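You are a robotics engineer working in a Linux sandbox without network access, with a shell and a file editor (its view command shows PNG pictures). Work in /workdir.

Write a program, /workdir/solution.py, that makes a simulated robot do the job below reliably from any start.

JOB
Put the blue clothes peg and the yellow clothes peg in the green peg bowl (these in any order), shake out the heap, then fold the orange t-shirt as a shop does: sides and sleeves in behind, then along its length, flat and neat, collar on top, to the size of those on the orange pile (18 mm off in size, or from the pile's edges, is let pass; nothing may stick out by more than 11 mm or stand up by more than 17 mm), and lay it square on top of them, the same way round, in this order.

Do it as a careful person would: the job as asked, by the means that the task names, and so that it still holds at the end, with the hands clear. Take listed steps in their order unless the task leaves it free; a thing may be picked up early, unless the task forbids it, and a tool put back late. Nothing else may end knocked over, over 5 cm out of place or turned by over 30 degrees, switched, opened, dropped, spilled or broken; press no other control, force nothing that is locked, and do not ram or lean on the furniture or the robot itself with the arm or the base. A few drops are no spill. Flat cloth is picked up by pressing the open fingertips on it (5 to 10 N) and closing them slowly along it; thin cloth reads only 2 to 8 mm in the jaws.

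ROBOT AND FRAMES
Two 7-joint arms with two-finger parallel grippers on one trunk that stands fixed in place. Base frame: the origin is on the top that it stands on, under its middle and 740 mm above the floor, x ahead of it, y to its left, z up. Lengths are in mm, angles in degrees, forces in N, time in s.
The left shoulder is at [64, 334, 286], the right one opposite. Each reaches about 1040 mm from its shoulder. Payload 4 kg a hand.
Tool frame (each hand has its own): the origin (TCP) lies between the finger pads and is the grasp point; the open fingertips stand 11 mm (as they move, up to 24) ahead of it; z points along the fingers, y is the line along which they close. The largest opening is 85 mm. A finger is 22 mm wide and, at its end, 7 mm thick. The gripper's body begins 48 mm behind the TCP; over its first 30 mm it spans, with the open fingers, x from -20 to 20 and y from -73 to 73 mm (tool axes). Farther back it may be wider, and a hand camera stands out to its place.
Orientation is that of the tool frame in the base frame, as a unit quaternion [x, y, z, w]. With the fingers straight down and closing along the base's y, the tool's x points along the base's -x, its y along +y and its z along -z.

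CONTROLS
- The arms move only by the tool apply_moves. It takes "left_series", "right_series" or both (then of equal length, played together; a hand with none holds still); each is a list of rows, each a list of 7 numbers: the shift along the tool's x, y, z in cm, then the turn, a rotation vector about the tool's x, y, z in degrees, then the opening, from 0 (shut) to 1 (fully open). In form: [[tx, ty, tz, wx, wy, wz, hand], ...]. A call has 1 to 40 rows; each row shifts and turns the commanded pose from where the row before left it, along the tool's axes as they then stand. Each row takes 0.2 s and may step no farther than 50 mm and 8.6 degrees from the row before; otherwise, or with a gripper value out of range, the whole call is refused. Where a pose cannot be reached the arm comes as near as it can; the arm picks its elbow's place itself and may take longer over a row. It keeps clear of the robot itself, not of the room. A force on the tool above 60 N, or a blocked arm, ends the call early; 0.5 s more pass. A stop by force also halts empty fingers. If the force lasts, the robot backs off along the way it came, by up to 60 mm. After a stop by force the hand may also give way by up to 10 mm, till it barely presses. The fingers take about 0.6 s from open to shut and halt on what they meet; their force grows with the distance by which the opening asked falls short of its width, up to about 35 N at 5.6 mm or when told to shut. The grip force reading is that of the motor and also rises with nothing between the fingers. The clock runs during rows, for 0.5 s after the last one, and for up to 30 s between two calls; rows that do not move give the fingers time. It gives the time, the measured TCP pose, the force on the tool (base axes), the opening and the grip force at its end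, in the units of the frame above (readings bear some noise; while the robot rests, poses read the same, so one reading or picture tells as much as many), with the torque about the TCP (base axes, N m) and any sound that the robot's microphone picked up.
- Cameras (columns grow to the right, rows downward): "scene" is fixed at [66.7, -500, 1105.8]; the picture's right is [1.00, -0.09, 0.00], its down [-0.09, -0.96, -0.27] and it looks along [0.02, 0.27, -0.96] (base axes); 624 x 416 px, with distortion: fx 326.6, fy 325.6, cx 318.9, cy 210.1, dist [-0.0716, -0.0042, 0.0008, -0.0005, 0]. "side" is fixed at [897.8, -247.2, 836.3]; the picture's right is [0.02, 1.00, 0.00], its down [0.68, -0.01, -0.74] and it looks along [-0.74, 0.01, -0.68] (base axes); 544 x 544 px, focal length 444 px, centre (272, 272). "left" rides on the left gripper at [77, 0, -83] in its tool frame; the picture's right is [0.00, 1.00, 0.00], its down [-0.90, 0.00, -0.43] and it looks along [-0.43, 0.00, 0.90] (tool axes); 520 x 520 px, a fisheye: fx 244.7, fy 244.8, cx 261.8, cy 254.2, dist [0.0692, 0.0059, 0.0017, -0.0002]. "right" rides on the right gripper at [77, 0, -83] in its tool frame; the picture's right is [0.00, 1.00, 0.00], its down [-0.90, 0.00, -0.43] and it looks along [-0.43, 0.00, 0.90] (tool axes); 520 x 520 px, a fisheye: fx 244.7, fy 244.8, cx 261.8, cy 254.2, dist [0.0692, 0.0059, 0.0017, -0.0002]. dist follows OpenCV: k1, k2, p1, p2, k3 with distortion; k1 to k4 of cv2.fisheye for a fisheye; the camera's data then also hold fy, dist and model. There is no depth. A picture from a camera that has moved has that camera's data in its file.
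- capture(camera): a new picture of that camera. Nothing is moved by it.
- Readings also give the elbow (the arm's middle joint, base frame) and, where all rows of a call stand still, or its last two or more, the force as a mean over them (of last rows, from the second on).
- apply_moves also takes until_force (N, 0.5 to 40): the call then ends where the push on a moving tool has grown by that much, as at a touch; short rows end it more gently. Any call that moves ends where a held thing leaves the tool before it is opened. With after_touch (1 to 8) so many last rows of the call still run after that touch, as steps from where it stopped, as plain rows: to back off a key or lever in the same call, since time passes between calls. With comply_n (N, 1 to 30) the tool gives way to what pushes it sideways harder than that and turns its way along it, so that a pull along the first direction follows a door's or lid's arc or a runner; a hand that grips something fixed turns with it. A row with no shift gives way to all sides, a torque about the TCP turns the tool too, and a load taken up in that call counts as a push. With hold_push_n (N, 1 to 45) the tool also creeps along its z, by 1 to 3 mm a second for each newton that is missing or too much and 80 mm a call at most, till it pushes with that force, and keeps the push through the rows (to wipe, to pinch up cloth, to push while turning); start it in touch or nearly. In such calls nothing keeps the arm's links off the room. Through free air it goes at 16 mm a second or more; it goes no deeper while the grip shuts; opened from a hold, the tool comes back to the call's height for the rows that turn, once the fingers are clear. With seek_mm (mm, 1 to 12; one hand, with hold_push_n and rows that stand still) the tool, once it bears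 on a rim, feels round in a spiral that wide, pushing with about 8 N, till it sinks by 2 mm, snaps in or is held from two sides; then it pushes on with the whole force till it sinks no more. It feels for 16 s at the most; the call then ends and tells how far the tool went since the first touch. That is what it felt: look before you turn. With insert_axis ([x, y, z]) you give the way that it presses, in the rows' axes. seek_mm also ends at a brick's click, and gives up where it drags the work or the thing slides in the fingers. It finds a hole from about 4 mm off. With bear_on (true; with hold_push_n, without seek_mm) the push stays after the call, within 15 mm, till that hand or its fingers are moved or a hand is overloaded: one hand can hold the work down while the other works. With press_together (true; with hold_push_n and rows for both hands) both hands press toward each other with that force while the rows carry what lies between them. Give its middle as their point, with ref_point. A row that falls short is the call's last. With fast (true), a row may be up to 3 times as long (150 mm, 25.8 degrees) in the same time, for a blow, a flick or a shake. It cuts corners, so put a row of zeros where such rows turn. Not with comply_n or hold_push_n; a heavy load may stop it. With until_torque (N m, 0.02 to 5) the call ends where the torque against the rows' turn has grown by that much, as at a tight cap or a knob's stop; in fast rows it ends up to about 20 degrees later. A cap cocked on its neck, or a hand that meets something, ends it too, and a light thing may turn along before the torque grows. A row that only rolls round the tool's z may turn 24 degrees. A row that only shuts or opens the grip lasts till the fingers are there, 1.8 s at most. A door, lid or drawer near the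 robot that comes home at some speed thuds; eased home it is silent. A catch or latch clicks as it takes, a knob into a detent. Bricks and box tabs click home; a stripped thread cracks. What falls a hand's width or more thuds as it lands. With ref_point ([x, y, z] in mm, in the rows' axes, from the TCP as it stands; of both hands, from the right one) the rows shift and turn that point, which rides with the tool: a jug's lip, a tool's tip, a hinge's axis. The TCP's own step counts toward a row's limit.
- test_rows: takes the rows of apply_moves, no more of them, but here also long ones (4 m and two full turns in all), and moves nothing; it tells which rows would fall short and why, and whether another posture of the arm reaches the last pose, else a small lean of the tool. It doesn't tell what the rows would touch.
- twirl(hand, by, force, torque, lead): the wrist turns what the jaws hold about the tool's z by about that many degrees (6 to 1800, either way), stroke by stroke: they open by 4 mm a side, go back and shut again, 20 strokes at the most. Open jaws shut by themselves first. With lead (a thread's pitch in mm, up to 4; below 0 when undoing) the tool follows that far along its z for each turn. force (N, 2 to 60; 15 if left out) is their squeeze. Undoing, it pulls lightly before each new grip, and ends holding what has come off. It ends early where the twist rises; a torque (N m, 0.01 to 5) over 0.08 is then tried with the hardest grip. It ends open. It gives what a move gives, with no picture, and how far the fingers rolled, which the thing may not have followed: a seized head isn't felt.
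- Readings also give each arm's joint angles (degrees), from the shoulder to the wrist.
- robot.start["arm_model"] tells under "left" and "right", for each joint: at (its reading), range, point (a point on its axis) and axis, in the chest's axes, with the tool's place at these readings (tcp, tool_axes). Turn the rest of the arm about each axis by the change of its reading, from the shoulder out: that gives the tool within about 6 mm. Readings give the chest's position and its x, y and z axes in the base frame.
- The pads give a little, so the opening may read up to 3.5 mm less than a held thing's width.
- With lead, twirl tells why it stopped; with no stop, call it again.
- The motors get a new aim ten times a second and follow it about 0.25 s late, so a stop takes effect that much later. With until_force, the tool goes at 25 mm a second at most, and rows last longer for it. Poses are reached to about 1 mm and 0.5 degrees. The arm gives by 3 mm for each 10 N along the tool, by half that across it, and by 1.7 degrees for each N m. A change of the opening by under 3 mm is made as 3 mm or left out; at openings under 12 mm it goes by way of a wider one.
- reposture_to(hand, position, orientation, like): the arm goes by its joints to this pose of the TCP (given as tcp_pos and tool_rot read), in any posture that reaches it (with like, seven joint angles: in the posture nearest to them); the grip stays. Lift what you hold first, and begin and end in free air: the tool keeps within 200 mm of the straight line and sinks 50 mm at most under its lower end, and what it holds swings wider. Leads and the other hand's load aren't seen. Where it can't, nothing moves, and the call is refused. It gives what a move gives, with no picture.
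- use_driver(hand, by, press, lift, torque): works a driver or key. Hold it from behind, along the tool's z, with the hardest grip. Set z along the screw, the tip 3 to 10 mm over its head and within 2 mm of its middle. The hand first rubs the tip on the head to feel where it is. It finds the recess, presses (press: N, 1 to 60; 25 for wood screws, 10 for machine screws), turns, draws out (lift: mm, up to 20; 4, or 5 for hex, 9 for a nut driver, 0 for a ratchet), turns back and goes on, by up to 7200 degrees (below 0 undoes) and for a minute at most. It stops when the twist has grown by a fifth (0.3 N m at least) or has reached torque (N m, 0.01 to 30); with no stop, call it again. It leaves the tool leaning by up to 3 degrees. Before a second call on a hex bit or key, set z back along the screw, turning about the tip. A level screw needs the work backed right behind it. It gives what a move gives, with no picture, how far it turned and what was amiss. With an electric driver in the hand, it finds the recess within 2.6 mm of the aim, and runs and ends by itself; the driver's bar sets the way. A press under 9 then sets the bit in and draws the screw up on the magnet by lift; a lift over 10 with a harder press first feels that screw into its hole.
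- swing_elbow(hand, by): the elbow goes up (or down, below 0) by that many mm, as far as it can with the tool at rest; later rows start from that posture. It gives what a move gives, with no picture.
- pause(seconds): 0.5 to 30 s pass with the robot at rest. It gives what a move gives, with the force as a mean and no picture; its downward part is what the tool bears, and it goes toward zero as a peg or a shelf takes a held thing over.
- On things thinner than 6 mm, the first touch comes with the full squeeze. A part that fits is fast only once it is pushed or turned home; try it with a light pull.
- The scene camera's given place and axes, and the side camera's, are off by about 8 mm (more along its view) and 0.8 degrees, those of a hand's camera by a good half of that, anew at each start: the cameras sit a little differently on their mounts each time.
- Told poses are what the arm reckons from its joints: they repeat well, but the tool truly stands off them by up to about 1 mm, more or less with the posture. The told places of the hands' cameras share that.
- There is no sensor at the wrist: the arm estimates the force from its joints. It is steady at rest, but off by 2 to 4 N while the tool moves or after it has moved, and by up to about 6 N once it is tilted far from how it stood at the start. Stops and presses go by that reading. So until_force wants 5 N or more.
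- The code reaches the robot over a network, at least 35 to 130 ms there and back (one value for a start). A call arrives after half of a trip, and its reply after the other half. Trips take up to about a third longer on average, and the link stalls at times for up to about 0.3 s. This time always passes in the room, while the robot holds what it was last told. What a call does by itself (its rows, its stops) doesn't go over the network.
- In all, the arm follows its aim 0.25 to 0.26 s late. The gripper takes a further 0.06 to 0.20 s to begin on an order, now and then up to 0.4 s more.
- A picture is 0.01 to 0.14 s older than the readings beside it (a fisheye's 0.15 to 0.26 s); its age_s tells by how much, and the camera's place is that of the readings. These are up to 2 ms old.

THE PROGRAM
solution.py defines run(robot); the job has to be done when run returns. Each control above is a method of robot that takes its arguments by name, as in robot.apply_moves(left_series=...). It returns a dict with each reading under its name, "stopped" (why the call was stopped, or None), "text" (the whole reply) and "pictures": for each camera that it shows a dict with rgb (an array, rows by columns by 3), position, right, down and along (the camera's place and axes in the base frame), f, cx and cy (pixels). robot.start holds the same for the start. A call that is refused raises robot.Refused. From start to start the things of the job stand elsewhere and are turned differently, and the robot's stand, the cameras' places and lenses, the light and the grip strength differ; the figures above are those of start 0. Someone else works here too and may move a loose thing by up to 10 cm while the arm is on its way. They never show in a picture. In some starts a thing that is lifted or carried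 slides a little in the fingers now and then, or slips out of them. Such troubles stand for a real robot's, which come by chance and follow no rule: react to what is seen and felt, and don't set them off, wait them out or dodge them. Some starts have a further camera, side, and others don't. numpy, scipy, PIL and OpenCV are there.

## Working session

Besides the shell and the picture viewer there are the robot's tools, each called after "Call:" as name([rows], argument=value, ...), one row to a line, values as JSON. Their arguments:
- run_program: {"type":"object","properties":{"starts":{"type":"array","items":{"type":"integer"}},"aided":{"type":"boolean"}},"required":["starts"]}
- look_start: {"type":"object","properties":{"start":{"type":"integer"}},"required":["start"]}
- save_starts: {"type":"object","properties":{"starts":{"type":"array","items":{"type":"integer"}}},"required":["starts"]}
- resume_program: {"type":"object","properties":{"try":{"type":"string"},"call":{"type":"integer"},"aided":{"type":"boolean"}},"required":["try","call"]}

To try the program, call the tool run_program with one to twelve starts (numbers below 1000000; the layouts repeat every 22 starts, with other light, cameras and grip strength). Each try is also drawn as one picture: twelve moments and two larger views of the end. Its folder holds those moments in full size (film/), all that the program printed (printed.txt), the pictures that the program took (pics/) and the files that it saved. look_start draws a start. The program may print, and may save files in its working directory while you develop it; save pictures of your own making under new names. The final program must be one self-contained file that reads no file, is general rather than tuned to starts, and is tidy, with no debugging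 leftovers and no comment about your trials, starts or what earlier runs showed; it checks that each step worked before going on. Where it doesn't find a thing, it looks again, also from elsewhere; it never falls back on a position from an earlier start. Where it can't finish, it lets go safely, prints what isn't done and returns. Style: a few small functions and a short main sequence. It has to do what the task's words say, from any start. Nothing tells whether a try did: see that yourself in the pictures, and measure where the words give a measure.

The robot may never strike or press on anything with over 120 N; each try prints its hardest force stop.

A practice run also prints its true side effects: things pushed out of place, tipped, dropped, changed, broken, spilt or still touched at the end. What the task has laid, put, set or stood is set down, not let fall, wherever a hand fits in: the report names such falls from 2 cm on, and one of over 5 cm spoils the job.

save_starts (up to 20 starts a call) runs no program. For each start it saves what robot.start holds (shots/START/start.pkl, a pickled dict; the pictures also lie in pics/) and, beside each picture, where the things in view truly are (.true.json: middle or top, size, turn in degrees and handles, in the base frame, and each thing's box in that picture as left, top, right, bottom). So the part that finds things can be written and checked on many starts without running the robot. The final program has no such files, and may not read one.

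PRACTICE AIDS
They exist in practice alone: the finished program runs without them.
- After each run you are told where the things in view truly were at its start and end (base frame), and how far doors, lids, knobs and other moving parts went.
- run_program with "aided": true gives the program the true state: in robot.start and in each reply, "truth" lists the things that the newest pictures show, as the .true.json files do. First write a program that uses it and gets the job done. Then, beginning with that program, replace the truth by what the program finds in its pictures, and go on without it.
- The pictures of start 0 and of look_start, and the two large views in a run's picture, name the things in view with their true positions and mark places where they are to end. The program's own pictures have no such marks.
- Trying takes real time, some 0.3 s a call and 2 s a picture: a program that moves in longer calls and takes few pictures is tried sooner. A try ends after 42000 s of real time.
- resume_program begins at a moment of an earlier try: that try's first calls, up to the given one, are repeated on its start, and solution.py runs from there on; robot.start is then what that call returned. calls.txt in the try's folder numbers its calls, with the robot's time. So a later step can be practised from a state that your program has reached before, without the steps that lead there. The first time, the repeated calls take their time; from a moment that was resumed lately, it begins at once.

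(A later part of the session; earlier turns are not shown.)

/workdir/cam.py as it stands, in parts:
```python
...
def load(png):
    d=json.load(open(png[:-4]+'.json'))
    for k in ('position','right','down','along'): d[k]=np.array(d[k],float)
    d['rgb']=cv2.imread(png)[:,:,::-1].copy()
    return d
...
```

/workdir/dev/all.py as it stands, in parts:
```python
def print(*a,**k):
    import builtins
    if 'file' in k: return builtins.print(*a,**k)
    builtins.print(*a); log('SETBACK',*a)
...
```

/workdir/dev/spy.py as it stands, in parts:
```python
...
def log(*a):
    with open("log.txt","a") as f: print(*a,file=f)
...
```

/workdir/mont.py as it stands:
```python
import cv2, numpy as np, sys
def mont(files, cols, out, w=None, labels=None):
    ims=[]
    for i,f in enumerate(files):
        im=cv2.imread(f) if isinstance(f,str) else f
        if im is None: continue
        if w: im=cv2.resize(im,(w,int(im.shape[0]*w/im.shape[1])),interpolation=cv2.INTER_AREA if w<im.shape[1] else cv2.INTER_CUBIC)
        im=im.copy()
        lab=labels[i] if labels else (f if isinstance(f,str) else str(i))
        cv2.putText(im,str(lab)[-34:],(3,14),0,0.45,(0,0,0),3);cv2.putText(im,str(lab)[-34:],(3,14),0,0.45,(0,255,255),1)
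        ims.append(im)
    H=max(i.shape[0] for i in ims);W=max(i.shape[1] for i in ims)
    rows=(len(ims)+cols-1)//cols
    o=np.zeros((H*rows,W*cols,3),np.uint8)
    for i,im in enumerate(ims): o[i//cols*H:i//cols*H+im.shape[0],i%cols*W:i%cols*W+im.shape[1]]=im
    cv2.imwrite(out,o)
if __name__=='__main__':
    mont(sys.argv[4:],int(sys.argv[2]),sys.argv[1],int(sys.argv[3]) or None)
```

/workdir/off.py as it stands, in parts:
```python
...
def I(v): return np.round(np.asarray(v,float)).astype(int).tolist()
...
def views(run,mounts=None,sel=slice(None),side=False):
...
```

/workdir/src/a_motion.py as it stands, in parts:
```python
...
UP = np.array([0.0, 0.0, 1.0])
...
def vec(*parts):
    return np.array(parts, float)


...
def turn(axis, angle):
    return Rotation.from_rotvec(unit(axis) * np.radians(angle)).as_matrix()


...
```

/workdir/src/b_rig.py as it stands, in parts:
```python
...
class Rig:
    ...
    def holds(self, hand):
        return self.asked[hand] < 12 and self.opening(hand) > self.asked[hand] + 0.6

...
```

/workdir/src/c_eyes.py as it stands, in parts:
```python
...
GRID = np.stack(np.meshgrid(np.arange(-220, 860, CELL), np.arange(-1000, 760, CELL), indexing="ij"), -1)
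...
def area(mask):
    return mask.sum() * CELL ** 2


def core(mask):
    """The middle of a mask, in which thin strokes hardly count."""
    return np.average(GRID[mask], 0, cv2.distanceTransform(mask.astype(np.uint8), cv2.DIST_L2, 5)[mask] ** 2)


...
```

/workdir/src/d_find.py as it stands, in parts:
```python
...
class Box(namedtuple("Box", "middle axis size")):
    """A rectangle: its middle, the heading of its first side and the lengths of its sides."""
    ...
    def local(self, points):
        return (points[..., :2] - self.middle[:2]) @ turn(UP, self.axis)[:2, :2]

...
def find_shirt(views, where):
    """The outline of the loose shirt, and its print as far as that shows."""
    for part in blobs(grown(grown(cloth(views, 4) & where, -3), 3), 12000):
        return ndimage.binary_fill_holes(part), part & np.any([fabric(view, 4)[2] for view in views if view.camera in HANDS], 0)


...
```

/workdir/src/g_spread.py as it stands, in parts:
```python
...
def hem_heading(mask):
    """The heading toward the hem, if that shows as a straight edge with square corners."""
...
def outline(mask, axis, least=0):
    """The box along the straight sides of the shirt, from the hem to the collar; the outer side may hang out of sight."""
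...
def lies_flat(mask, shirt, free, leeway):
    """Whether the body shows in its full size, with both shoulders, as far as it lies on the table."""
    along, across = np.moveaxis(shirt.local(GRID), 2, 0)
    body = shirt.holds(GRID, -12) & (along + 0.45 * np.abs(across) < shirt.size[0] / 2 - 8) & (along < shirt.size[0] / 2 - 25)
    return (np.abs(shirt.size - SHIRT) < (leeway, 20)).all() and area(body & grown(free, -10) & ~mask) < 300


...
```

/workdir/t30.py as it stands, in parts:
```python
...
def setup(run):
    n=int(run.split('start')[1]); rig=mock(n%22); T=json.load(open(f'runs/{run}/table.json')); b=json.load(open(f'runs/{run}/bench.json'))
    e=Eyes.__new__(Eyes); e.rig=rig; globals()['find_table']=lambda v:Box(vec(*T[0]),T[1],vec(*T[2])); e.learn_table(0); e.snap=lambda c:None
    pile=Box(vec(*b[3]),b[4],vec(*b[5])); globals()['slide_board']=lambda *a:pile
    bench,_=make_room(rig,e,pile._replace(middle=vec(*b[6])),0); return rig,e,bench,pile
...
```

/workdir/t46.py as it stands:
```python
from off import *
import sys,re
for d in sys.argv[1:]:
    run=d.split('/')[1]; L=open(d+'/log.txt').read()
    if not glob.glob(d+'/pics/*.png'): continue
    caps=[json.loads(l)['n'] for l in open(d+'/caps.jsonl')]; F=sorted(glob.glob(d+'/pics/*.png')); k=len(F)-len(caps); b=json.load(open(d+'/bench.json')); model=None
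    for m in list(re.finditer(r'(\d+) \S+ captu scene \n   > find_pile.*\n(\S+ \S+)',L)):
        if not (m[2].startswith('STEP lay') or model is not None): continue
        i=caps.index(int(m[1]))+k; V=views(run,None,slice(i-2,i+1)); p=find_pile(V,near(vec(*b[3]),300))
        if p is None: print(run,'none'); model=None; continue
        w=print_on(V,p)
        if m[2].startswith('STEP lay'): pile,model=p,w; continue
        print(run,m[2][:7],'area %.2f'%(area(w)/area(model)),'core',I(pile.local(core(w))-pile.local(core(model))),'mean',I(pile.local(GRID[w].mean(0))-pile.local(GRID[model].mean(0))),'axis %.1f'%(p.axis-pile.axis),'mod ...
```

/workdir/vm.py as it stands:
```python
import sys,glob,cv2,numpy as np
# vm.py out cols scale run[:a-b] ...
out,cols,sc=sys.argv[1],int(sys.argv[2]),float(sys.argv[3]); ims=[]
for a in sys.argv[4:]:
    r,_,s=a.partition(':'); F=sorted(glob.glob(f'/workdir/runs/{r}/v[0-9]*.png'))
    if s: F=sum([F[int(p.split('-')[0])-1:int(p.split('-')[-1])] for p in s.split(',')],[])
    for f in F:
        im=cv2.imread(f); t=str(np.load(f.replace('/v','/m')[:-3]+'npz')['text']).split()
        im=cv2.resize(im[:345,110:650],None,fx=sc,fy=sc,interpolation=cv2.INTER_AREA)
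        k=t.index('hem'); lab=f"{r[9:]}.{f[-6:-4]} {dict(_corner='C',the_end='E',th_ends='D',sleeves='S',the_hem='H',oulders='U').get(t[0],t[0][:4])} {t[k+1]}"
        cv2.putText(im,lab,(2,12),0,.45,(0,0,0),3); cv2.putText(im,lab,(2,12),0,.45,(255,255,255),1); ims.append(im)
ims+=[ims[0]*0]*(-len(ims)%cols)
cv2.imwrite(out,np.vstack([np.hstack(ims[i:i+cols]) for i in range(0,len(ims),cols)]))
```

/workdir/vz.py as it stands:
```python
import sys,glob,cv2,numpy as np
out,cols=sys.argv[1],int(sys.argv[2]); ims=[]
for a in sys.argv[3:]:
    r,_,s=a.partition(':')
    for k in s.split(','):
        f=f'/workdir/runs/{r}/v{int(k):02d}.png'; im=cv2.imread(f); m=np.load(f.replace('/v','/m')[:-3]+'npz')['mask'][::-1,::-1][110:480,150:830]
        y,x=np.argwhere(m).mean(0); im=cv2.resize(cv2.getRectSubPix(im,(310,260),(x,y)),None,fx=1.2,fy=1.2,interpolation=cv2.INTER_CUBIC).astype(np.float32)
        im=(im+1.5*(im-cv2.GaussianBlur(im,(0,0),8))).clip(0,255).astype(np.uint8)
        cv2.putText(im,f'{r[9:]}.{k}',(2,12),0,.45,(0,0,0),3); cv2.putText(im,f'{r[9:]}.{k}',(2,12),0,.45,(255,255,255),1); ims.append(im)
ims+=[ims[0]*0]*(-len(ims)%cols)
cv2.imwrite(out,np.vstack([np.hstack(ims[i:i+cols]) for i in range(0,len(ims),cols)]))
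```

```bash
cd /workdir && n=$(grep -n "^BENCH" runs/083_start147/log.txt | cut -d: -f1); head -$n runs/083_start147/log.txt | grep -v "plan \| T \[\|captu\|pause" | cut -c1-170 | head -150
```

```text
   > find_table [179, -70, 0] ax45.3 [835, 1283]
1 [8|5] repos   R[317,-427,400] o85.2 F[2,1,-2] q[-33,0,-10,90,-2,97,2]
2 [9|6] apply   R[316,-427,400] o85.2 F[2,0,-2] q[-33,0,-10,90,-2,97,2]
3 [13|9] apply   L[308,229,400] o85.2 F[2,0,0] q[-5,-5,-24,94,-2,93,3]
8 [16|12] apply   R[296,-269,400] o85.2 F[3,1,-1] q[-11,0,-31,91,5,102,-5]
9 [18|13] apply   L[284,77,400] o85.2 F[1,1,0] q[8,-4,-37,94,-3,80,4]
   > find_table [196, -54, 0] ax45.9 [812, 1284]
   > find_pile [314, 99, 44] ax46.4 [232, 208]
   > find_bowl [115, 171, 45] ax0.0 [112, 112]
   > find_bowl [115, 171, 45] ax0.0 [112, 112]
   > find_peg [201, 256, 20] ax124.2 [66, 19]
STEP take_peg
14 [32|32] repos   L[230,215,173] o85.2 F[1,-1,1] q[6,1,-25,134,-2,48,-154]
15 [33|33] apply   L[231,214,174] o36.0 F[1,0,1] q[6,1,-25,134,-2,48,-154]
   > find_peg [199, 254, 20] ax123.6 [68, 18]
18 [36|36] apply   L[203,247,53] o35.5 F[-1,0,1] q[40,30,0,139,11,32,-174]
19 [38|37] apply  stopped in row 9 (left hand): the force on the tool changed by as much as was asked; the c L[204,247,37] o35.5 F[-1,0,2] q[49,33,11,140,0,27,-162]
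20 [40|39] apply   L[203,246,40] o10.3 F[-1,0,0] q[50,33,13,140,-1,28,-160]
21 [42|40] apply   L[203,246,181] o10.3 F[0,1,0] q[59,8,21,130,4,62,-164]
SETBACK Taking the peg anew: the blue peg is not in the jaws
22 [44|41] apply   L[203,246,230] o49.9 F[1,1,0] q[60,2,20,125,5,74,-166]
23 [45|42] apply   R[298,-265,399] o50.4 F[3,2,-1] q[-6,6,-35,88,11,107,-15]
24 [54|47] repos   L[309,229,400] o49.9 F[0,1,-1] q[19,-5,-2,94,0,93,0]
25 [55|47] apply   L[309,229,400] o49.9 F[0,1,-1] q[19,-5,-2,94,0,93,0]
26 [59|49] repos   R[451,-476,401] o49.9 F[1,2,0] q[2,20,41,69,-17,101,16]
27 [60|50] apply   R[452,-476,401] o49.9 F[2,1,0] q[2,20,41,69,-17,101,16]
32 [63|53] apply   R[463,-225,401] o49.9 F[2,1,-1] q[34,17,24,70,-2,97,2]
33 [65|54] apply   L[284,78,401] o49.9 F[2,0,1] q[31,-4,-16,94,-2,80,2]
   > find_bowl [116, 172, 45] ax0.0 [113, 113]
   > find_peg [170, 217, 20] ax117.2 [68, 22]
STEP take_peg
38 [70|59] apply   L[154,256,172] o36.5 F[0,0,0] q[27,4,-11,137,0,60,25]
   > find_peg [170, 217, 20] ax118.1 [68, 18]
41 [72|62] apply   L[174,211,54] o37.2 F[1,0,3] q[48,30,-6,139,11,32,-2]
42 [74|63] apply  stopped in row 4 (left hand): the force on the tool changed by as much as was asked; the c L[174,210,49] o36.7 F[1,0,4] q[48,31,-6,139,12,31,-2]
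43 [77|66] apply   L[174,210,53] o10.1 F[-1,0,6] q[48,30,-6,139,11,32,-3]
44 [78|67] apply   L[174,211,192] o10.1 F[0,1,-1] q[43,6,-10,128,5,65,6]
SETBACK Taking the peg anew: the blue peg is not in the jaws
45 [80|68] apply   L[173,211,230] o50.9 F[1,1,0] q[42,2,-10,124,4,73,7]
46 [81|69] apply   R[463,-225,401] o49.9 F[2,1,-1] q[34,17,24,70,-2,97,2]
47 [84|70] apply   L[309,228,399] o50.4 F[1,0,1] q[27,-5,4,94,0,93,0]
48 [86|72] apply   R[452,-475,402] o50.4 F[1,2,-2] q[-1,19,36,69,-16,101,15]
53 [90|75] apply   R[463,-228,402] o49.9 F[3,2,-2] q[33,17,23,70,-1,97,2]
54 [92|77] apply   L[284,78,401] o50.9 F[0,2,1] q[38,-4,-9,94,-1,80,2]
   > find_bowl [127, 188, 45] ax0.0 [111, 111]
   > find_peg [177, 219, 20] ax113.9 [67, 24]
STEP take_peg
59 [104|85] repos   L[199,173,173] o50.4 F[0,0,0] q[31,1,-13,135,-4,47,-155]
60 [105|86] apply   L[199,174,173] o36.5 F[0,0,0] q[31,1,-13,135,-4,47,-155]
   > find_peg [177, 218, 20] ax116.6 [71, 19]
63 [108|89] apply   L[180,212,53] o36.5 F[0,1,2] q[54,29,4,139,4,31,-171]
64 [109|90] apply  stopped in row 5 (left hand): the force on the tool changed by as much as was asked; the c L[180,211,47] o36.7 F[0,1,0] q[58,30,9,140,-1,29,-165]
65 [117|99] apply   L[182,212,52] o17.5 F[0,1,5] q[59,29,10,140,0,30,-166]
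66 [118|100] apply   L[181,212,191] o10.3 F[0,1,0] q[68,5,18,130,3,64,-168]
SETBACK Taking the peg anew: the blue peg is not in the jaws
67 [120|101] apply   L[181,212,230] o49.7 F[0,1,-1] q[68,1,17,125,4,72,-169]
68 [122|102] apply   R[463,-226,402] o49.9 F[4,1,-2] q[33,17,23,70,-1,97,2]
69 [131|108] repos   L[308,229,400] o49.7 F[0,0,-1] q[23,-5,1,94,0,93,0]
70 [132|109] apply   L[308,229,400] o49.7 F[1,0,-1] q[23,-5,1,94,0,92,0]
71 [134|110] apply   R[451,-476,401] o50.4 F[1,2,-2] q[-2,19,35,69,-15,101,15]
76 [138|113] apply   R[463,-226,402] o49.9 F[2,2,-2] q[32,17,22,70,-1,97,2]
77 [140|115] apply   L[285,78,400] o49.7 F[1,1,1] q[28,-4,-18,94,-2,80,3]
   > find_bowl [136, 196, 45] ax0.0 [111, 111]
   > find_peg [185, 223, 20] ax107.2 [67, 23]
STEP take_peg
82 [151|123] repos   L[201,175,173] o49.7 F[1,1,2] q[23,1,-21,134,-3,47,-149]
83 [152|124] apply   L[201,175,173] o35.5 F[1,1,2] q[23,1,-21,134,-3,47,-149]
   > find_peg [186, 223, 20] ax112.9 [69, 18]
86 [154|126] apply   L[189,215,54] o35.5 F[0,0,2] q[49,29,-2,139,12,31,-175]
87 [156|128] apply  stopped in row 6 (left hand): the force on the tool changed by as much as was asked; the c L[189,215,46] o36.0 F[0,1,2] q[54,30,5,140,6,28,-168]
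88 [164|136] apply   L[190,216,50] o19.7 F[-2,1,5] q[55,29,6,140,6,29,-168]
89 [166|138] apply   L[190,217,189] o9.6 F[1,2,-2] q[64,6,14,130,5,63,-165]
SETBACK Taking the peg anew: the blue peg is not in the jaws
90 [167|139] apply   L[190,216,231] o50.4 F[0,1,-1] q[64,1,14,125,6,72,-166]
91 [169|140] apply   R[464,-225,402] o49.9 F[2,2,-3] q[32,17,22,70,-1,97,2]
92 [178|146] repos   L[309,229,400] o50.4 F[0,0,1] q[18,-5,-3,94,0,93,1]
93 [179|147] apply   L[309,229,400] o50.4 F[0,0,1] q[18,-5,-3,94,0,93,1]
94 [182|148] apply   R[451,-476,401] o50.4 F[1,1,-1] q[-2,19,34,69,-15,100,14]
99 [185|152] apply   R[463,-228,401] o49.9 F[1,0,0] q[32,17,21,70,-1,97,2]
100 [187|153] apply   L[285,79,400] o50.4 F[1,0,2] q[30,-4,-16,94,-2,79,2]
   > find_bowl [234, 264, 45] ax0.0 [113, 113]
   > find_peg [168, 229, 20] ax117.1 [63, 15]
STEP take_peg
105 [199|163] repos   L[192,183,173] o50.4 F[2,1,1] q[56,1,9,135,0,50,-164]
106 [200|164] apply   L[192,183,173] o36.5 F[1,0,1] q[56,1,9,135,-1,50,-164]
   > find_peg [167, 230, 20] ax112.3 [69, 19]
109 [203|167] apply   L[169,223,54] o36.7 F[-2,0,4] q[67,31,17,140,-4,33,-160]
110 [206|169] apply  stopped in row 9 (left hand): the force on the tool changed by as much as was asked; the c L[170,221,40] o37.9 F[-3,2,3] q[68,34,18,140,-7,30,-157]
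111 [209|173] apply   L[170,222,44] o15.6 F[0,0,8] q[68,33,18,140,-6,30,-157]
112 [210|175] apply   L[170,223,182] o15.6 F[0,1,0] q[76,8,24,131,4,64,-165]
113 [213|178] repos   L[234,187,194] o15.6 F[-1,0,1] q[41,-2,2,132,0,50,-129]
114 [214|179] apply   L[234,186,195] o15.6 F[0,0,1] q[41,-2,2,132,0,50,-129]
   > find_bowl [250, 276, 45] ax0.0 [115, 115]
117 [216|182] apply   L[250,200,194] o15.6 F[-1,0,1] q[38,-2,5,132,0,50,-124]
   > find_bowl [249, 276, 45] ax0.0 [115, 115]
120 [219|185] apply   L[236,266,82] o15.6 F[-1,1,2] q[50,25,4,140,26,36,-160]
121 [222|188] apply  stopped in row 14 (left hand): the force on the tool changed by as much as was asked; the  L[236,265,55] o15.6 F[0,1,2] q[55,31,10,141,25,28,-159]
122 [225|191] apply   L[236,266,192] o25.9 F[-1,1,-1] q[54,6,8,131,18,62,-147]
123 [228|193] apply   L[293,258,260] o25.9 F[0,1,-1] q[26,13,11,106,-2,85,3]
   > find_bowl [247, 279, 45] ax0.0 [115, 115]
   > find_peg [232, 279, 20] ax92.8 [70, 18]
   > find_bowl [247, 279, 45] ax0.0 [115, 115]
   > find_peg [277, 368, 20] ax72.5 [60, 28]
STEP take_peg
126 [232|196] apply   L[369,414,400] o25.9 F[0,0,-1] q[10,0,26,89,0,90,1]
127 [236|199] apply   R[263,320,175] o36.0 F[3,1,-2] q[71,56,-3,42,1,79,0]
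   > find_peg [274, 364, 20] ax74.0 [73, 26]
130 [239|201] apply   R[272,362,54] o36.0 F[2,1,0] q[72,66,-2,41,2,66,0]
131 [242|203] apply  stopped in row 11 (right hand): the force on the tool changed by as much as was asked; the R[273,361,37] o36.0 F[1,-1,2] q[72,68,-2,41,2,64,0]
132 [245|206] apply   R[273,361,40] o16.1 F[1,1,0] q[72,67,-2,42,2,64,0]
133 [246|207] apply   R[273,361,180] o16.1 F[0,1,-1] q[72,62,-3,27,2,84,1]
134 [248|209] apply   R[246,202,194] o16.1 F[1,2,1] q[66,40,-8,70,5,70,16]
   > find_bowl [251, 277, 45] ax0.0 [116, 116]
137 [250|213] apply   R[264,278,84] o16.1 F[2,1,-1] q[69,57,-7,56,6,67,15]
138 [254|218] apply  stopped in row 16 (right hand): the force on the tool changed by as much as was asked; the R[264,277,52] o16.1 F[3,0,1] q[68,59,-7,58,6,63,15]
139 [258|222] apply   R[263,277,194] o25.7 F[2,1,1] q[69,52,-8,46,6,82,16]
140 [259|223] apply   R[232,185,260] o25.7 F[2,2,0] q[69,33,-5,70,3,76,-2]
   > find_peg [235, 278, 20] ax91.6 [73, 20]
   > find_bowl [248, 279, 45] ax0.0 [115, 115]
   > find_peg [235, 278, 20] ax91.6 [73, 20]
   > find_bowl [248, 279, 45] ax0.0 [115, 115]
   > find_peg [256, 280, 20] ax86.1 [73, 19]
BENCH [621, -7, 0] 66.37510052681594 670 pile [314, 99, 44] ax46.4 [232, 208]
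```

```bash
cd /workdir && python3 mont.py /tmp/a.png 4 380 runs/083_start169/end{1,6,8,9,16}.png runs/083_start147/end5.png runs/083_start146/end1.png runs/083_start51/end1.png; ls runs/083_start169/pics | wc -l; wc -l runs/083_start169/caps.jsonl;  ls runs/083_start169/pics | tail -3
```

```text
416
204 runs/083_start169/caps.jsonl
995_right.png
996_scene.json
996_scene.png
```

View /tmp/a.png

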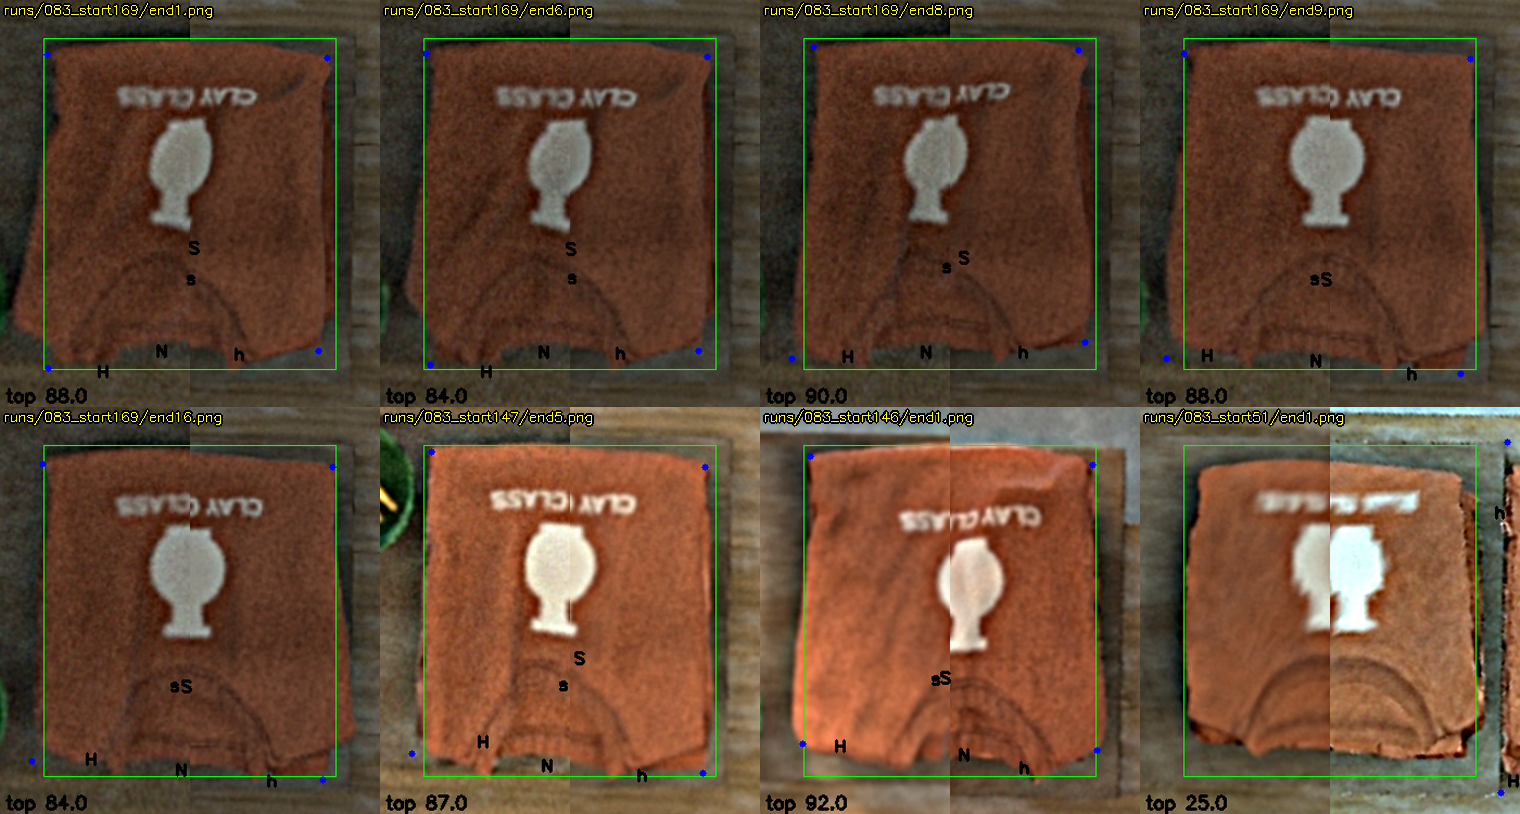

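```bash
cd /workdir && sed -i "s|F=sorted(glob.glob(d+'/pics/\*.png'))|F=sorted(glob.glob(d+'/pics/*.png'),key=lambda f:(int(os.path.basename(f).split('_')[0]),f))|" off.py && cat > t47.py <<'EOF'
from off import *
import sys,re
for d in sys.argv[1:]:
    k=0; want=0; row=''
    for l in open(d+'/log.txt'):
        if l.startswith('SHIRT'): k+=1
        if l.startswith('STEP lay'):
            b=json.load(open(d+'/bench.json')); z=np.load(f'{d}/m{k:02d}.npz'); m=z['mask']; t=json.loads(str(z['truth'])); s=outline(m,b[1]-180); P=s.local(GRID[m])
            W=[P[np.abs(P[:,0]-a)<5,1] for a in (-200,0,100,185)]
            row=f"{d[5:]:13} L{int(d.split('start')[1])%22:<2} len {s.size[0]:.0f} sides {[(round(w.min()),round(w.max())) for w in W]} hem {I(s.local(np.array(t['own_corners'][:2]))[:,1])} slv {I(s.local(np.array(t['own_corners'][2:])))} neck {I(s.local(np.array(t['neck']))[1])}".replace(', ',','); want=1; op=[]
        if want and ' apply ' in l: op.append(re.findall(r' o(\S+)',l))
        if want and l.startswith('STACK'): print(row,'->',re.findall(r'\[-?\d+, (-?\d+)\]',l)[:2],[o for o in op if len(o)==2 and float(o[0])<20][-1]); want=0
        if want and l.startswith('SETBACK'): print(row,'-> X'); want=0
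EOF
./py t47.py runs/07[89]* runs/08[23]*; ./py t46.py runs/083_start{146,169}
```

```text
078_start25   L3  len 487 sides [(-104,105),(-102,102),(-104,107),(-101,111)] hem [39,-43] slv [[124,26],[139,9]] neck 6 -> ['2', '-12'] ['5.2', '4.0']
078_start26   L4  len 488 sides [(-102,102),(-100,100),(-105,95),(-106,92)] hem [36,-29] slv [[127,36],[127,-62]] neck -11 -> ['3', '-11'] ['5.5', '4.0']
078_start26   L4  len 493 sides [(-105,106),(-104,104),(-105,102),(-107,104)] hem [43,-49] slv [[150,46],[141,-52]] neck -2 -> ['3', '-7'] ['6.0', '4.3']
078_start28   L6  len 482 sides [(-104,104),(-102,104),(-101,105),(-99,109)] hem [104,-59] slv [[128,36],[133,-20]] neck 1 -> ['7', '-12'] ['5.6', '5.3']
078_start31   L9  len 493 sides [(-102,101),(-101,100),(-104,104),(-106,104)] hem [37,-42] slv [[140,40],[136,-16]] neck 5 -> ['11', '-11'] ['5.9', '5.0']
079_start27   L5  len 493 sides [(-103,103),(-103,103),(-102,104),(-102,106)] hem [39,-45] slv [[137,47],[144,-53]] neck 6 -> ['11', '-12'] ['6.4', '4.5']
079_start32   L10 len 493 sides [(-103,104),(-103,103),(-104,105),(-102,106)] hem [54,-35] slv [[145,48],[136,-45]] neck 0 -> ['4', '-6'] ['6.0', '4.8']
079_start33   L11 len 485 sides [(-103,101),(-101,99),(-101,97),(-104,100)] hem [43,-44] slv [[155,56],[145,-60]] neck -7 -> ['12', '2'] ['5.9', '4.4']
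079_start34   L12 len 488 sides [(-105,99),(-100,98),(-103,95),(-104,101)] hem [55,-58] slv [[151,55],[148,-51]] neck -12 -> ['2', '1'] ['6.4', '5.2']
079_start35   L13 len 495 sides [(-102,103),(-101,100),(-98,98),(-98,100)] hem [50,-28] slv [[159,43],[135,-57]] neck -5 -> ['4', '-8'] ['6.5', '5.1']
079_start38   L16 len 490 sides [(-104,103),(-98,97),(-98,94),(-97,99)] hem [48,-45] slv [[151,59],[133,-54]] neck -5 -> ['14', '0'] ['4.9', '6.1']
079_start39   L17 len 496 sides [(-104,104),(-103,103),(-103,103),(-106,104)] hem [39,-40] slv [[145,43],[143,-57]] neck 5 -> ['16', '1'] ['6.8', '6.8']
079_start41   L19 len 486 sides [(-110,106),(-100,102),(-102,102),(-104,102)] hem [54,-49] slv [[150,48],[138,-56]] neck 10 -> X
079_start41   L19 len 493 sides [(-105,106),(-106,106),(-105,105),(-107,109)] hem [59,-37] slv [[142,52],[151,-34]] neck -6 -> ['14', '-6'] ['6.4', '4.4']
079_start43   L21 len 493 sides [(-103,103),(-101,101),(-100,103),(-99,104)] hem [50,-37] slv [[134,53],[139,-54]] neck 1 -> ['5', '-2'] ['6.1', '6.5']
079_start44   L0  len 483 sides [(-104,103),(-101,101),(-103,98),(-105,102)] hem [38,-66] slv [[148,54],[141,-53]] neck -3 -> ['1', '-7'] ['4.3', '7.2']
079_start44   L0  len 492 sides [(-105,105),(-104,104),(-104,105),(-100,108)] hem [47,-48] slv [[150,42],[140,-29]] neck 8 -> ['10', '-4'] ['4.1', '6.5']
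079_start58   L14 len 482 sides [(-102,94),(-104,103),(-103,94),(-101,91)] hem [73,-43] slv [[129,43],[141,2]] neck -17 -> X
079_start58   L14 len 465 sides [(-105,111),(-100,98),(-98,100),(-100,102)] hem [112,-44] slv [[160,37],[118,-47]] neck 25 -> X
082_start103  L15 len 488 sides [(-104,104),(-103,103),(-104,102),(-103,107)] hem [41,-58] slv [[122,37],[149,-46]] neck -6 -> ['26', '-11'] ['7.6', '8.4']
082_start103  L15 len 488 sides [(-102,103),(-102,102),(-104,101),(-105,107)] hem [49,-47] slv [[129,43],[150,-47]] neck -7 -> X
082_start125  L15 len 485 sides [(-101,102),(-101,101),(-101,102),(-104,104)] hem [37,-42] slv [[144,50],[150,-54]] neck 7 -> X
082_start81   L15 len 485 sides [(-101,99),(-100,101),(-102,95),(-107,95)] hem [38,-42] slv [[139,54],[148,-49]] neck -28 -> X
083_start146  L14 len 474 sides [(-104,108),(-104,102),(-104,100),(-111,101)] hem [52,-101] slv [[141,12],[129,-40]] neck 14 -> X
083_start147  L15 len 489 sides [(-104,102),(-104,104),(-102,100),(-104,99)] hem [40,-49] slv [[135,44],[140,-51]] neck -4 -> ['18', '1'] ['6.5', '6.0']
083_start169  L15 len 489 sides [(-102,103),(-103,103),(-105,101),(-107,104)] hem [37,-43] slv [[129,40],[148,-51]] neck -10 -> ['25', '3'] ['6.8', '6.8']
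083_start169  L15 len 487 sides [(-102,100),(-101,100),(-101,98),(-108,101)] hem [45,-41] slv [[136,31],[144,-49]] neck -13 -> X
083_start169  L15 len 488 sides [(-105,100),(-102,102),(-103,105),(-100,110)] hem [34,-43] slv [[132,52],[151,-43]] neck -3 -> ['19', '-10'] ['6.5', '6.8']
083_start40   L18 len 492 sides [(-103,103),(-102,102),(-101,102),(-99,105)] hem [50,-37] slv [[129,43],[138,-2]] neck -1 -> ['2', '-6'] ['5.3', '6.3']
083_start42   L20 len 493 sides [(-105,105),(-102,102),(-102,102),(-101,103)] hem [44,-45] slv [[138,51],[135,-47]] neck -2 -> ['2', '-11'] ['5.1', '6.8']
083_start45   L1  len 493 sides [(-104,103),(-99,99),(-99,97),(-97,101)] hem [46,-32] slv [[134,58],[146,-51]] neck -4 -> ['1', '-4'] ['6.4', '5.6']
083_start46   L2  len 492 sides [(-105,104),(-104,104),(-103,103),(-102,106)] hem [44,-55] slv [[139,51],[146,-50]] neck 2 -> ['3', '-6'] ['4.8', '6.3']
083_start51   L7  len 490 sides [(-105,103),(-103,101),(-102,100),(-100,104)] hem [48,-52] slv [[135,55],[143,-47]] neck -6 -> X
083_start51   L7  len 484 sides [(-106,104),(-104,102),(-101,102),(-102,106)] hem [50,-52] slv [[144,36],[146,-52]] neck 0 -> ['0', '-5'] ['6.0', '6.4']
083_start52   L8  len 492 sides [(-101,103),(-102,102),(-103,103),(-101,105)] hem [54,-42] slv [[140,33],[147,-50]] neck -6 -> ['3', '-4'] ['4.8', '5.3']
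083_start146 SETBACK area 0.80 core [-11, -10] mean [-12, -10] axis -0.7 model at [32, -4]
083_start169 RELIEF  area 0.84 core [-1, 13] mean [0, 13] axis -1.5 model at [33, -6]
083_start169 SETBACK area 0.77 core [1, 18] mean [1, 18] axis 1.8 model at [33, -6]
083_start169 RELIEF  area 0.98 core [-1, 10] mean [-3, 10] axis -1.5 model at [33, -6]
```

```bash
cd /workdir && python3 vm.py /tmp/a.png 7 0.4 083_start146; python3 vm.py /tmp/b.png 7 0.4 083_start168; grep -c . runs/083_start146/log.txt
```

```text
1949
```

View /tmp/a.png

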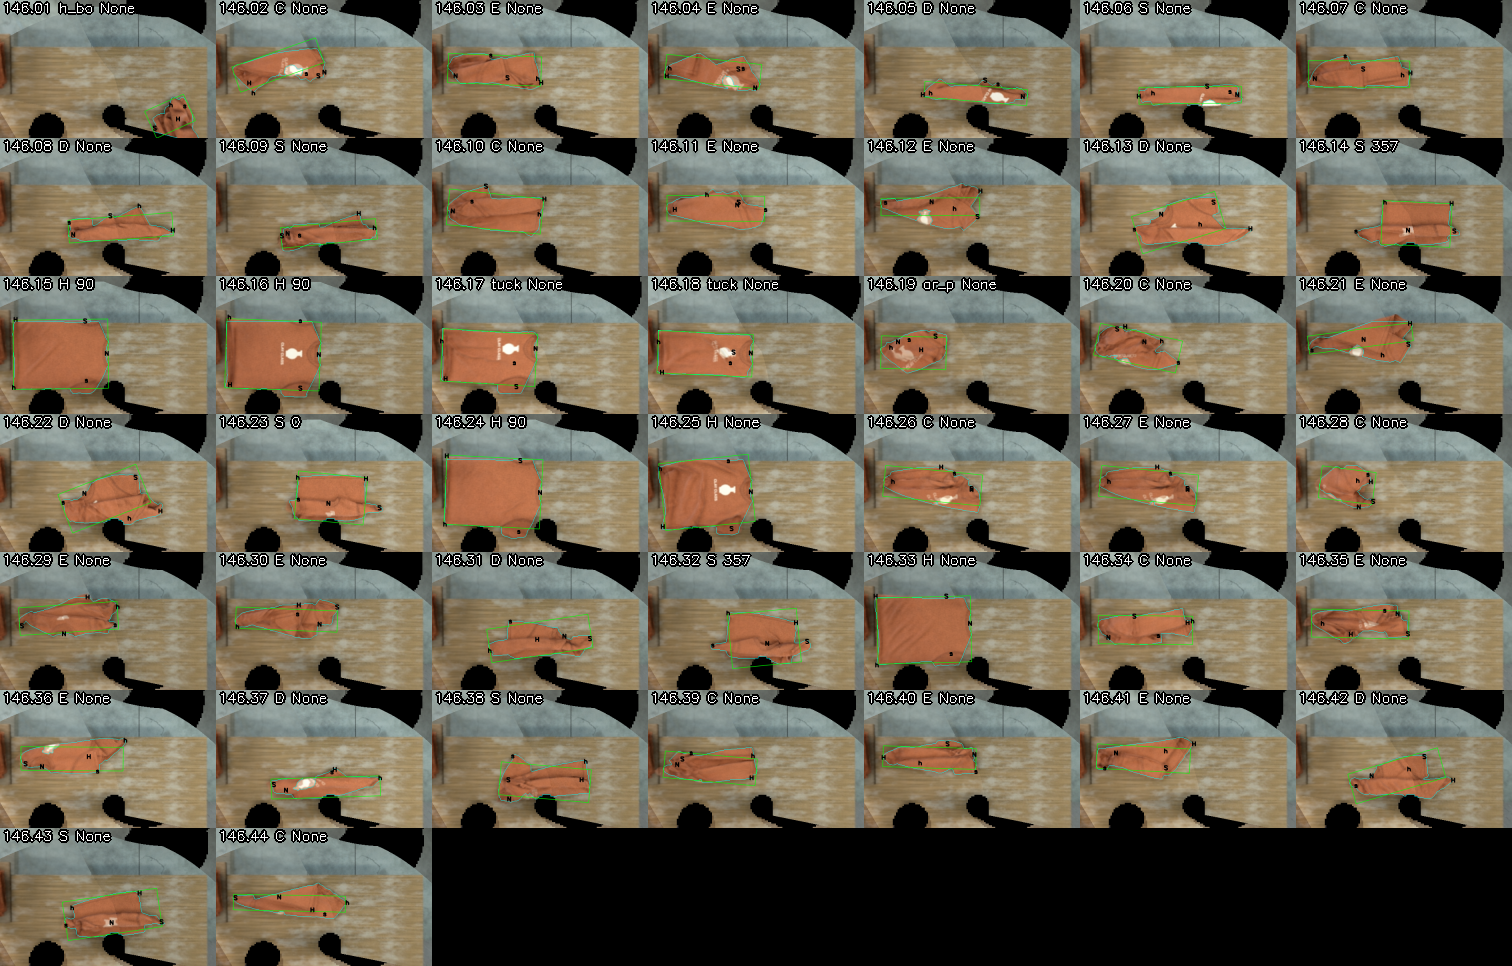

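View /tmp/b.png

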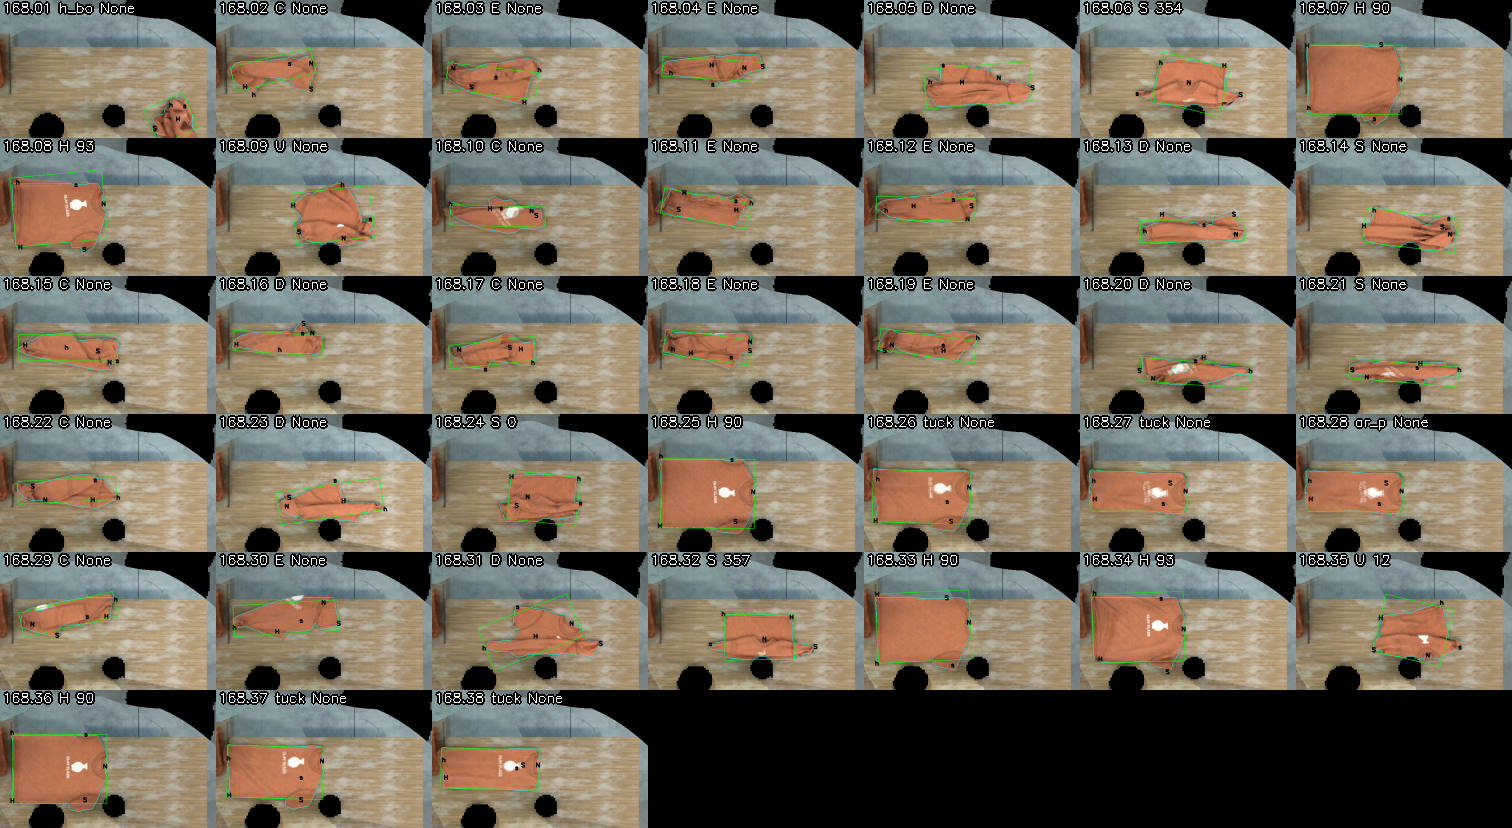

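```bash
cd /workdir && cat > t48.py <<'EOF'
from off import *
import sys,re
for a in sys.argv[1:]:
    run,ks=a.split(':'); d='runs/'+run; b=json.load(open(d+'/bench.json')); T=json.load(open(d+'/table.json')); top=Box(vec(*T[0]),T[1],vec(*T[2])).holds(GRID,10); free=top&~Box(vec(*b[3]),b[4],vec(*b[5])).holds(GRID,15)
    caps=[json.loads(l)['n'] for l in open(d+'/caps.jsonl')]; k0=len(glob.glob(d+'/pics/*.png'))-len(caps)
    for k in map(int,ks.split(',')):
        z=np.load(f'{d}/m{k:02d}.npz'); t=json.loads(str(z['truth'])); i=caps.index(int(z['n']))+k0; V=views(run,None,slice(i-2,i+1)); m,w=find_shirt(V,free); h=hem_heading(m)
        s=outline(m,b[1]-180,346 if area(m)>135000 and h is not None else 0); P=s.local(GRID[m]); W=[P[np.abs(P[:,0]-a)<5,1] for a in (-200,0,100,185)]
        cells=GRID[m]; al,ac=(cells@turn(UP,b[1])[:2,:2]).T; end=ac[al>al.max()-110]
        print(f"{run[4:]}.{k} hem {h} fill {len(end)*4/110:.0f}/{np.ptp(end):.0f} {I(s.middle[:2])} {s.axis:.1f} {I(s.size)} flat {lies_flat(m,s,free,21)} sides {[(round(w.min()),round(w.max())) for w in W]} hem {I(s.local(np.array(t['own_corners'][:2]))[:,1])} neck {I(s.local(np.array(t['neck']))[1])} print {I(s.local(core(w))) if w.any() else ''} out {area(m&~s.holds(GRID,9))}".replace(', ',','))
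EOF
./py t48.py 083_start168:7,8,25,26,27,33,34,36,37,38 083_start146:15,16,17,18,24,25,33 083_start51:6,7,8 082_start81:15,16,17; python3 vz.py /tmp/a.png 3 083_start168:25,26,27,36,37,38 083_start51:7,8 083_start146:25
```

```text
start168.7 hem 90 fill 322/342 [241,-54] -90.1 [472,346] flat True sides [(-171,169),(-173,169),(-227,167),(-146,170)] hem [-141,170] neck 3 print  out 3720.0
start168.8 hem 93 fill 295/322 [287,-55] -84.5 [461,346] flat False sides [(-174,143),(-172,124),(-222,112),(-165,106)] hem [151,-173] neck 3 print [90,10] out 3892.0
start168.25 hem 90 fill 319/340 [241,-60] -90.6 [469,346] flat True sides [(-173,167),(-171,169),(-196,168),(-169,165)] hem [184,-164] neck 11 print [86,6] out 1624.0
start168.26 hem None fill 248/270 [226,-50] -91.3 [489,262] flat False sides [(-132,134),(-132,133),(-163,133),(-153,137)] hem [82,-124] neck 52 print [93,43] out 3252.0
start168.27 hem None fill 191/212 [251,-52] -90.5 [489,200] flat False sides [(-101,103),(-97,97),(-105,91),(-112,92)] hem [53,-40] neck 4 print [92,-6] out 180.0
start168.33 hem 90 fill 313/330 [266,-59] -87.3 [468,346] flat True sides [(-173,154),(-173,142),(-213,136),(-157,135)] hem [-173,173] neck 11 print  out 3692.0
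start168.34 hem 93 fill 310/326 [262,-52] -88.7 [458,346] flat False sides [(-167,153),(-172,148),(-202,146),(-168,144)] hem [178,-153] neck -13 print [101,7] out 3296.0
start168.36 hem 90 fill 322/338 [244,-59] -90.4 [471,346] flat True sides [(-173,165),(-172,166),(-213,167),(-172,168)] hem [180,-160] neck 17 print [91,11] out 2916.0
start168.37 hem None fill 250/264 [227,-57] -91.7 [478,260] flat False sides [(-129,129),(-130,129),(-183,132),(-146,138)] hem [65,-119] neck 63 print [94,53] out 4296.0
start168.38 hem None fill 193/206 [244,-51] -91.3 [491,202] flat False sides [(-99,101),(-101,102),(-102,104),(-104,106)] hem [40,-48] neck 25 print [102,16] out 0.0
start146.15 hem 90 fill 324/340 [248,-65] -89.4 [473,346] flat True sides [(-174,166),(-172,162),(-197,159),(-166,162)] hem [-165,176] neck 1 print  out 1808.0
start146.16 hem 90 fill 324/334 [245,-47] -92.1 [472,346] flat True sides [(-174,160),(-173,168),(-205,171),(-172,174)] hem [182,-156] neck 11 print [96,9] out 3044.0
start146.17 hem None fill 259/270 [231,-46] -93.3 [473,262] flat False sides [(-133,132),(-131,131),(-174,133),(-147,140)] hem [70,-117] neck 58 print [98,49] out 4256.0
start146.18 hem None fill 208/222 [250,-47] -92.3 [474,212] flat False sides [(-104,108),(-104,102),(-104,100),(-111,101)] hem [52,-101] neck 14 print [101,10] out 0.0
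start146.24 hem 90 fill 319/328 [249,-68] -92.7 [479,346] flat True sides [(-175,154),(-171,161),(-228,166),(-187,172)] hem [-172,169] neck 8 print  out 5132.0
start146.25 hem None fill 269/340 [246,-56] -84.0 [451,336] flat False sides [(-166,157),(-170,167),(-225,154),(-130,148)] hem [145,-146] neck -19 print [94,3] out 5132.0
start146.33 hem None fill 301/338 [249,-62] -88.6 [468,330] flat True sides [(-169,167),(-160,159),(-180,154),(-156,158)] hem [-170,175] neck 28 print  out 832.0
start51.6 hem 90 fill 332/350 [342,-69] -88.6 [473,346] flat True sides [(-173,175),(-172,168),(-209,168),(-155,166)] hem [-164,172] neck 2 print  out 3564.0
start51.7 hem 90 fill 336/350 [328,-53] -92.6 [483,346] flat True sides [(-171,173),(-174,175),(-249,187),(-196,183)] hem [164,-143] neck -6 print [99,-5] out 8428.0
start51.8 hem None fill 272/278 [307,-51] -94.0 [485,270] flat False sides [(-135,136),(-135,134),(-214,137),(-157,147)] hem [83,-113] neck 40 print [98,35] out 8072.0
start81.15 hem 66 fill 334/355 [519,-197] -116.7 [464,349] flat True sides [(-175,175),(-175,176),(-200,217),(-179,157)] hem [175,-166] neck -8 print [83,3] out 6168.0
start81.16 hem None fill 248/263 [513,-185] -116.8 [480,266] flat False sides [(-130,127),(-135,134),(-160,130),(-150,133)] hem [56,-125] neck 32 print [90,37] out 2804.0
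start81.17 hem None fill 197/208 [533,-194] -114.4 [485,204] flat False sides [(-104,100),(-101,99),(-109,92),(-116,93)] hem [36,-52] neck -27 print [91,-17] out 436.0
```

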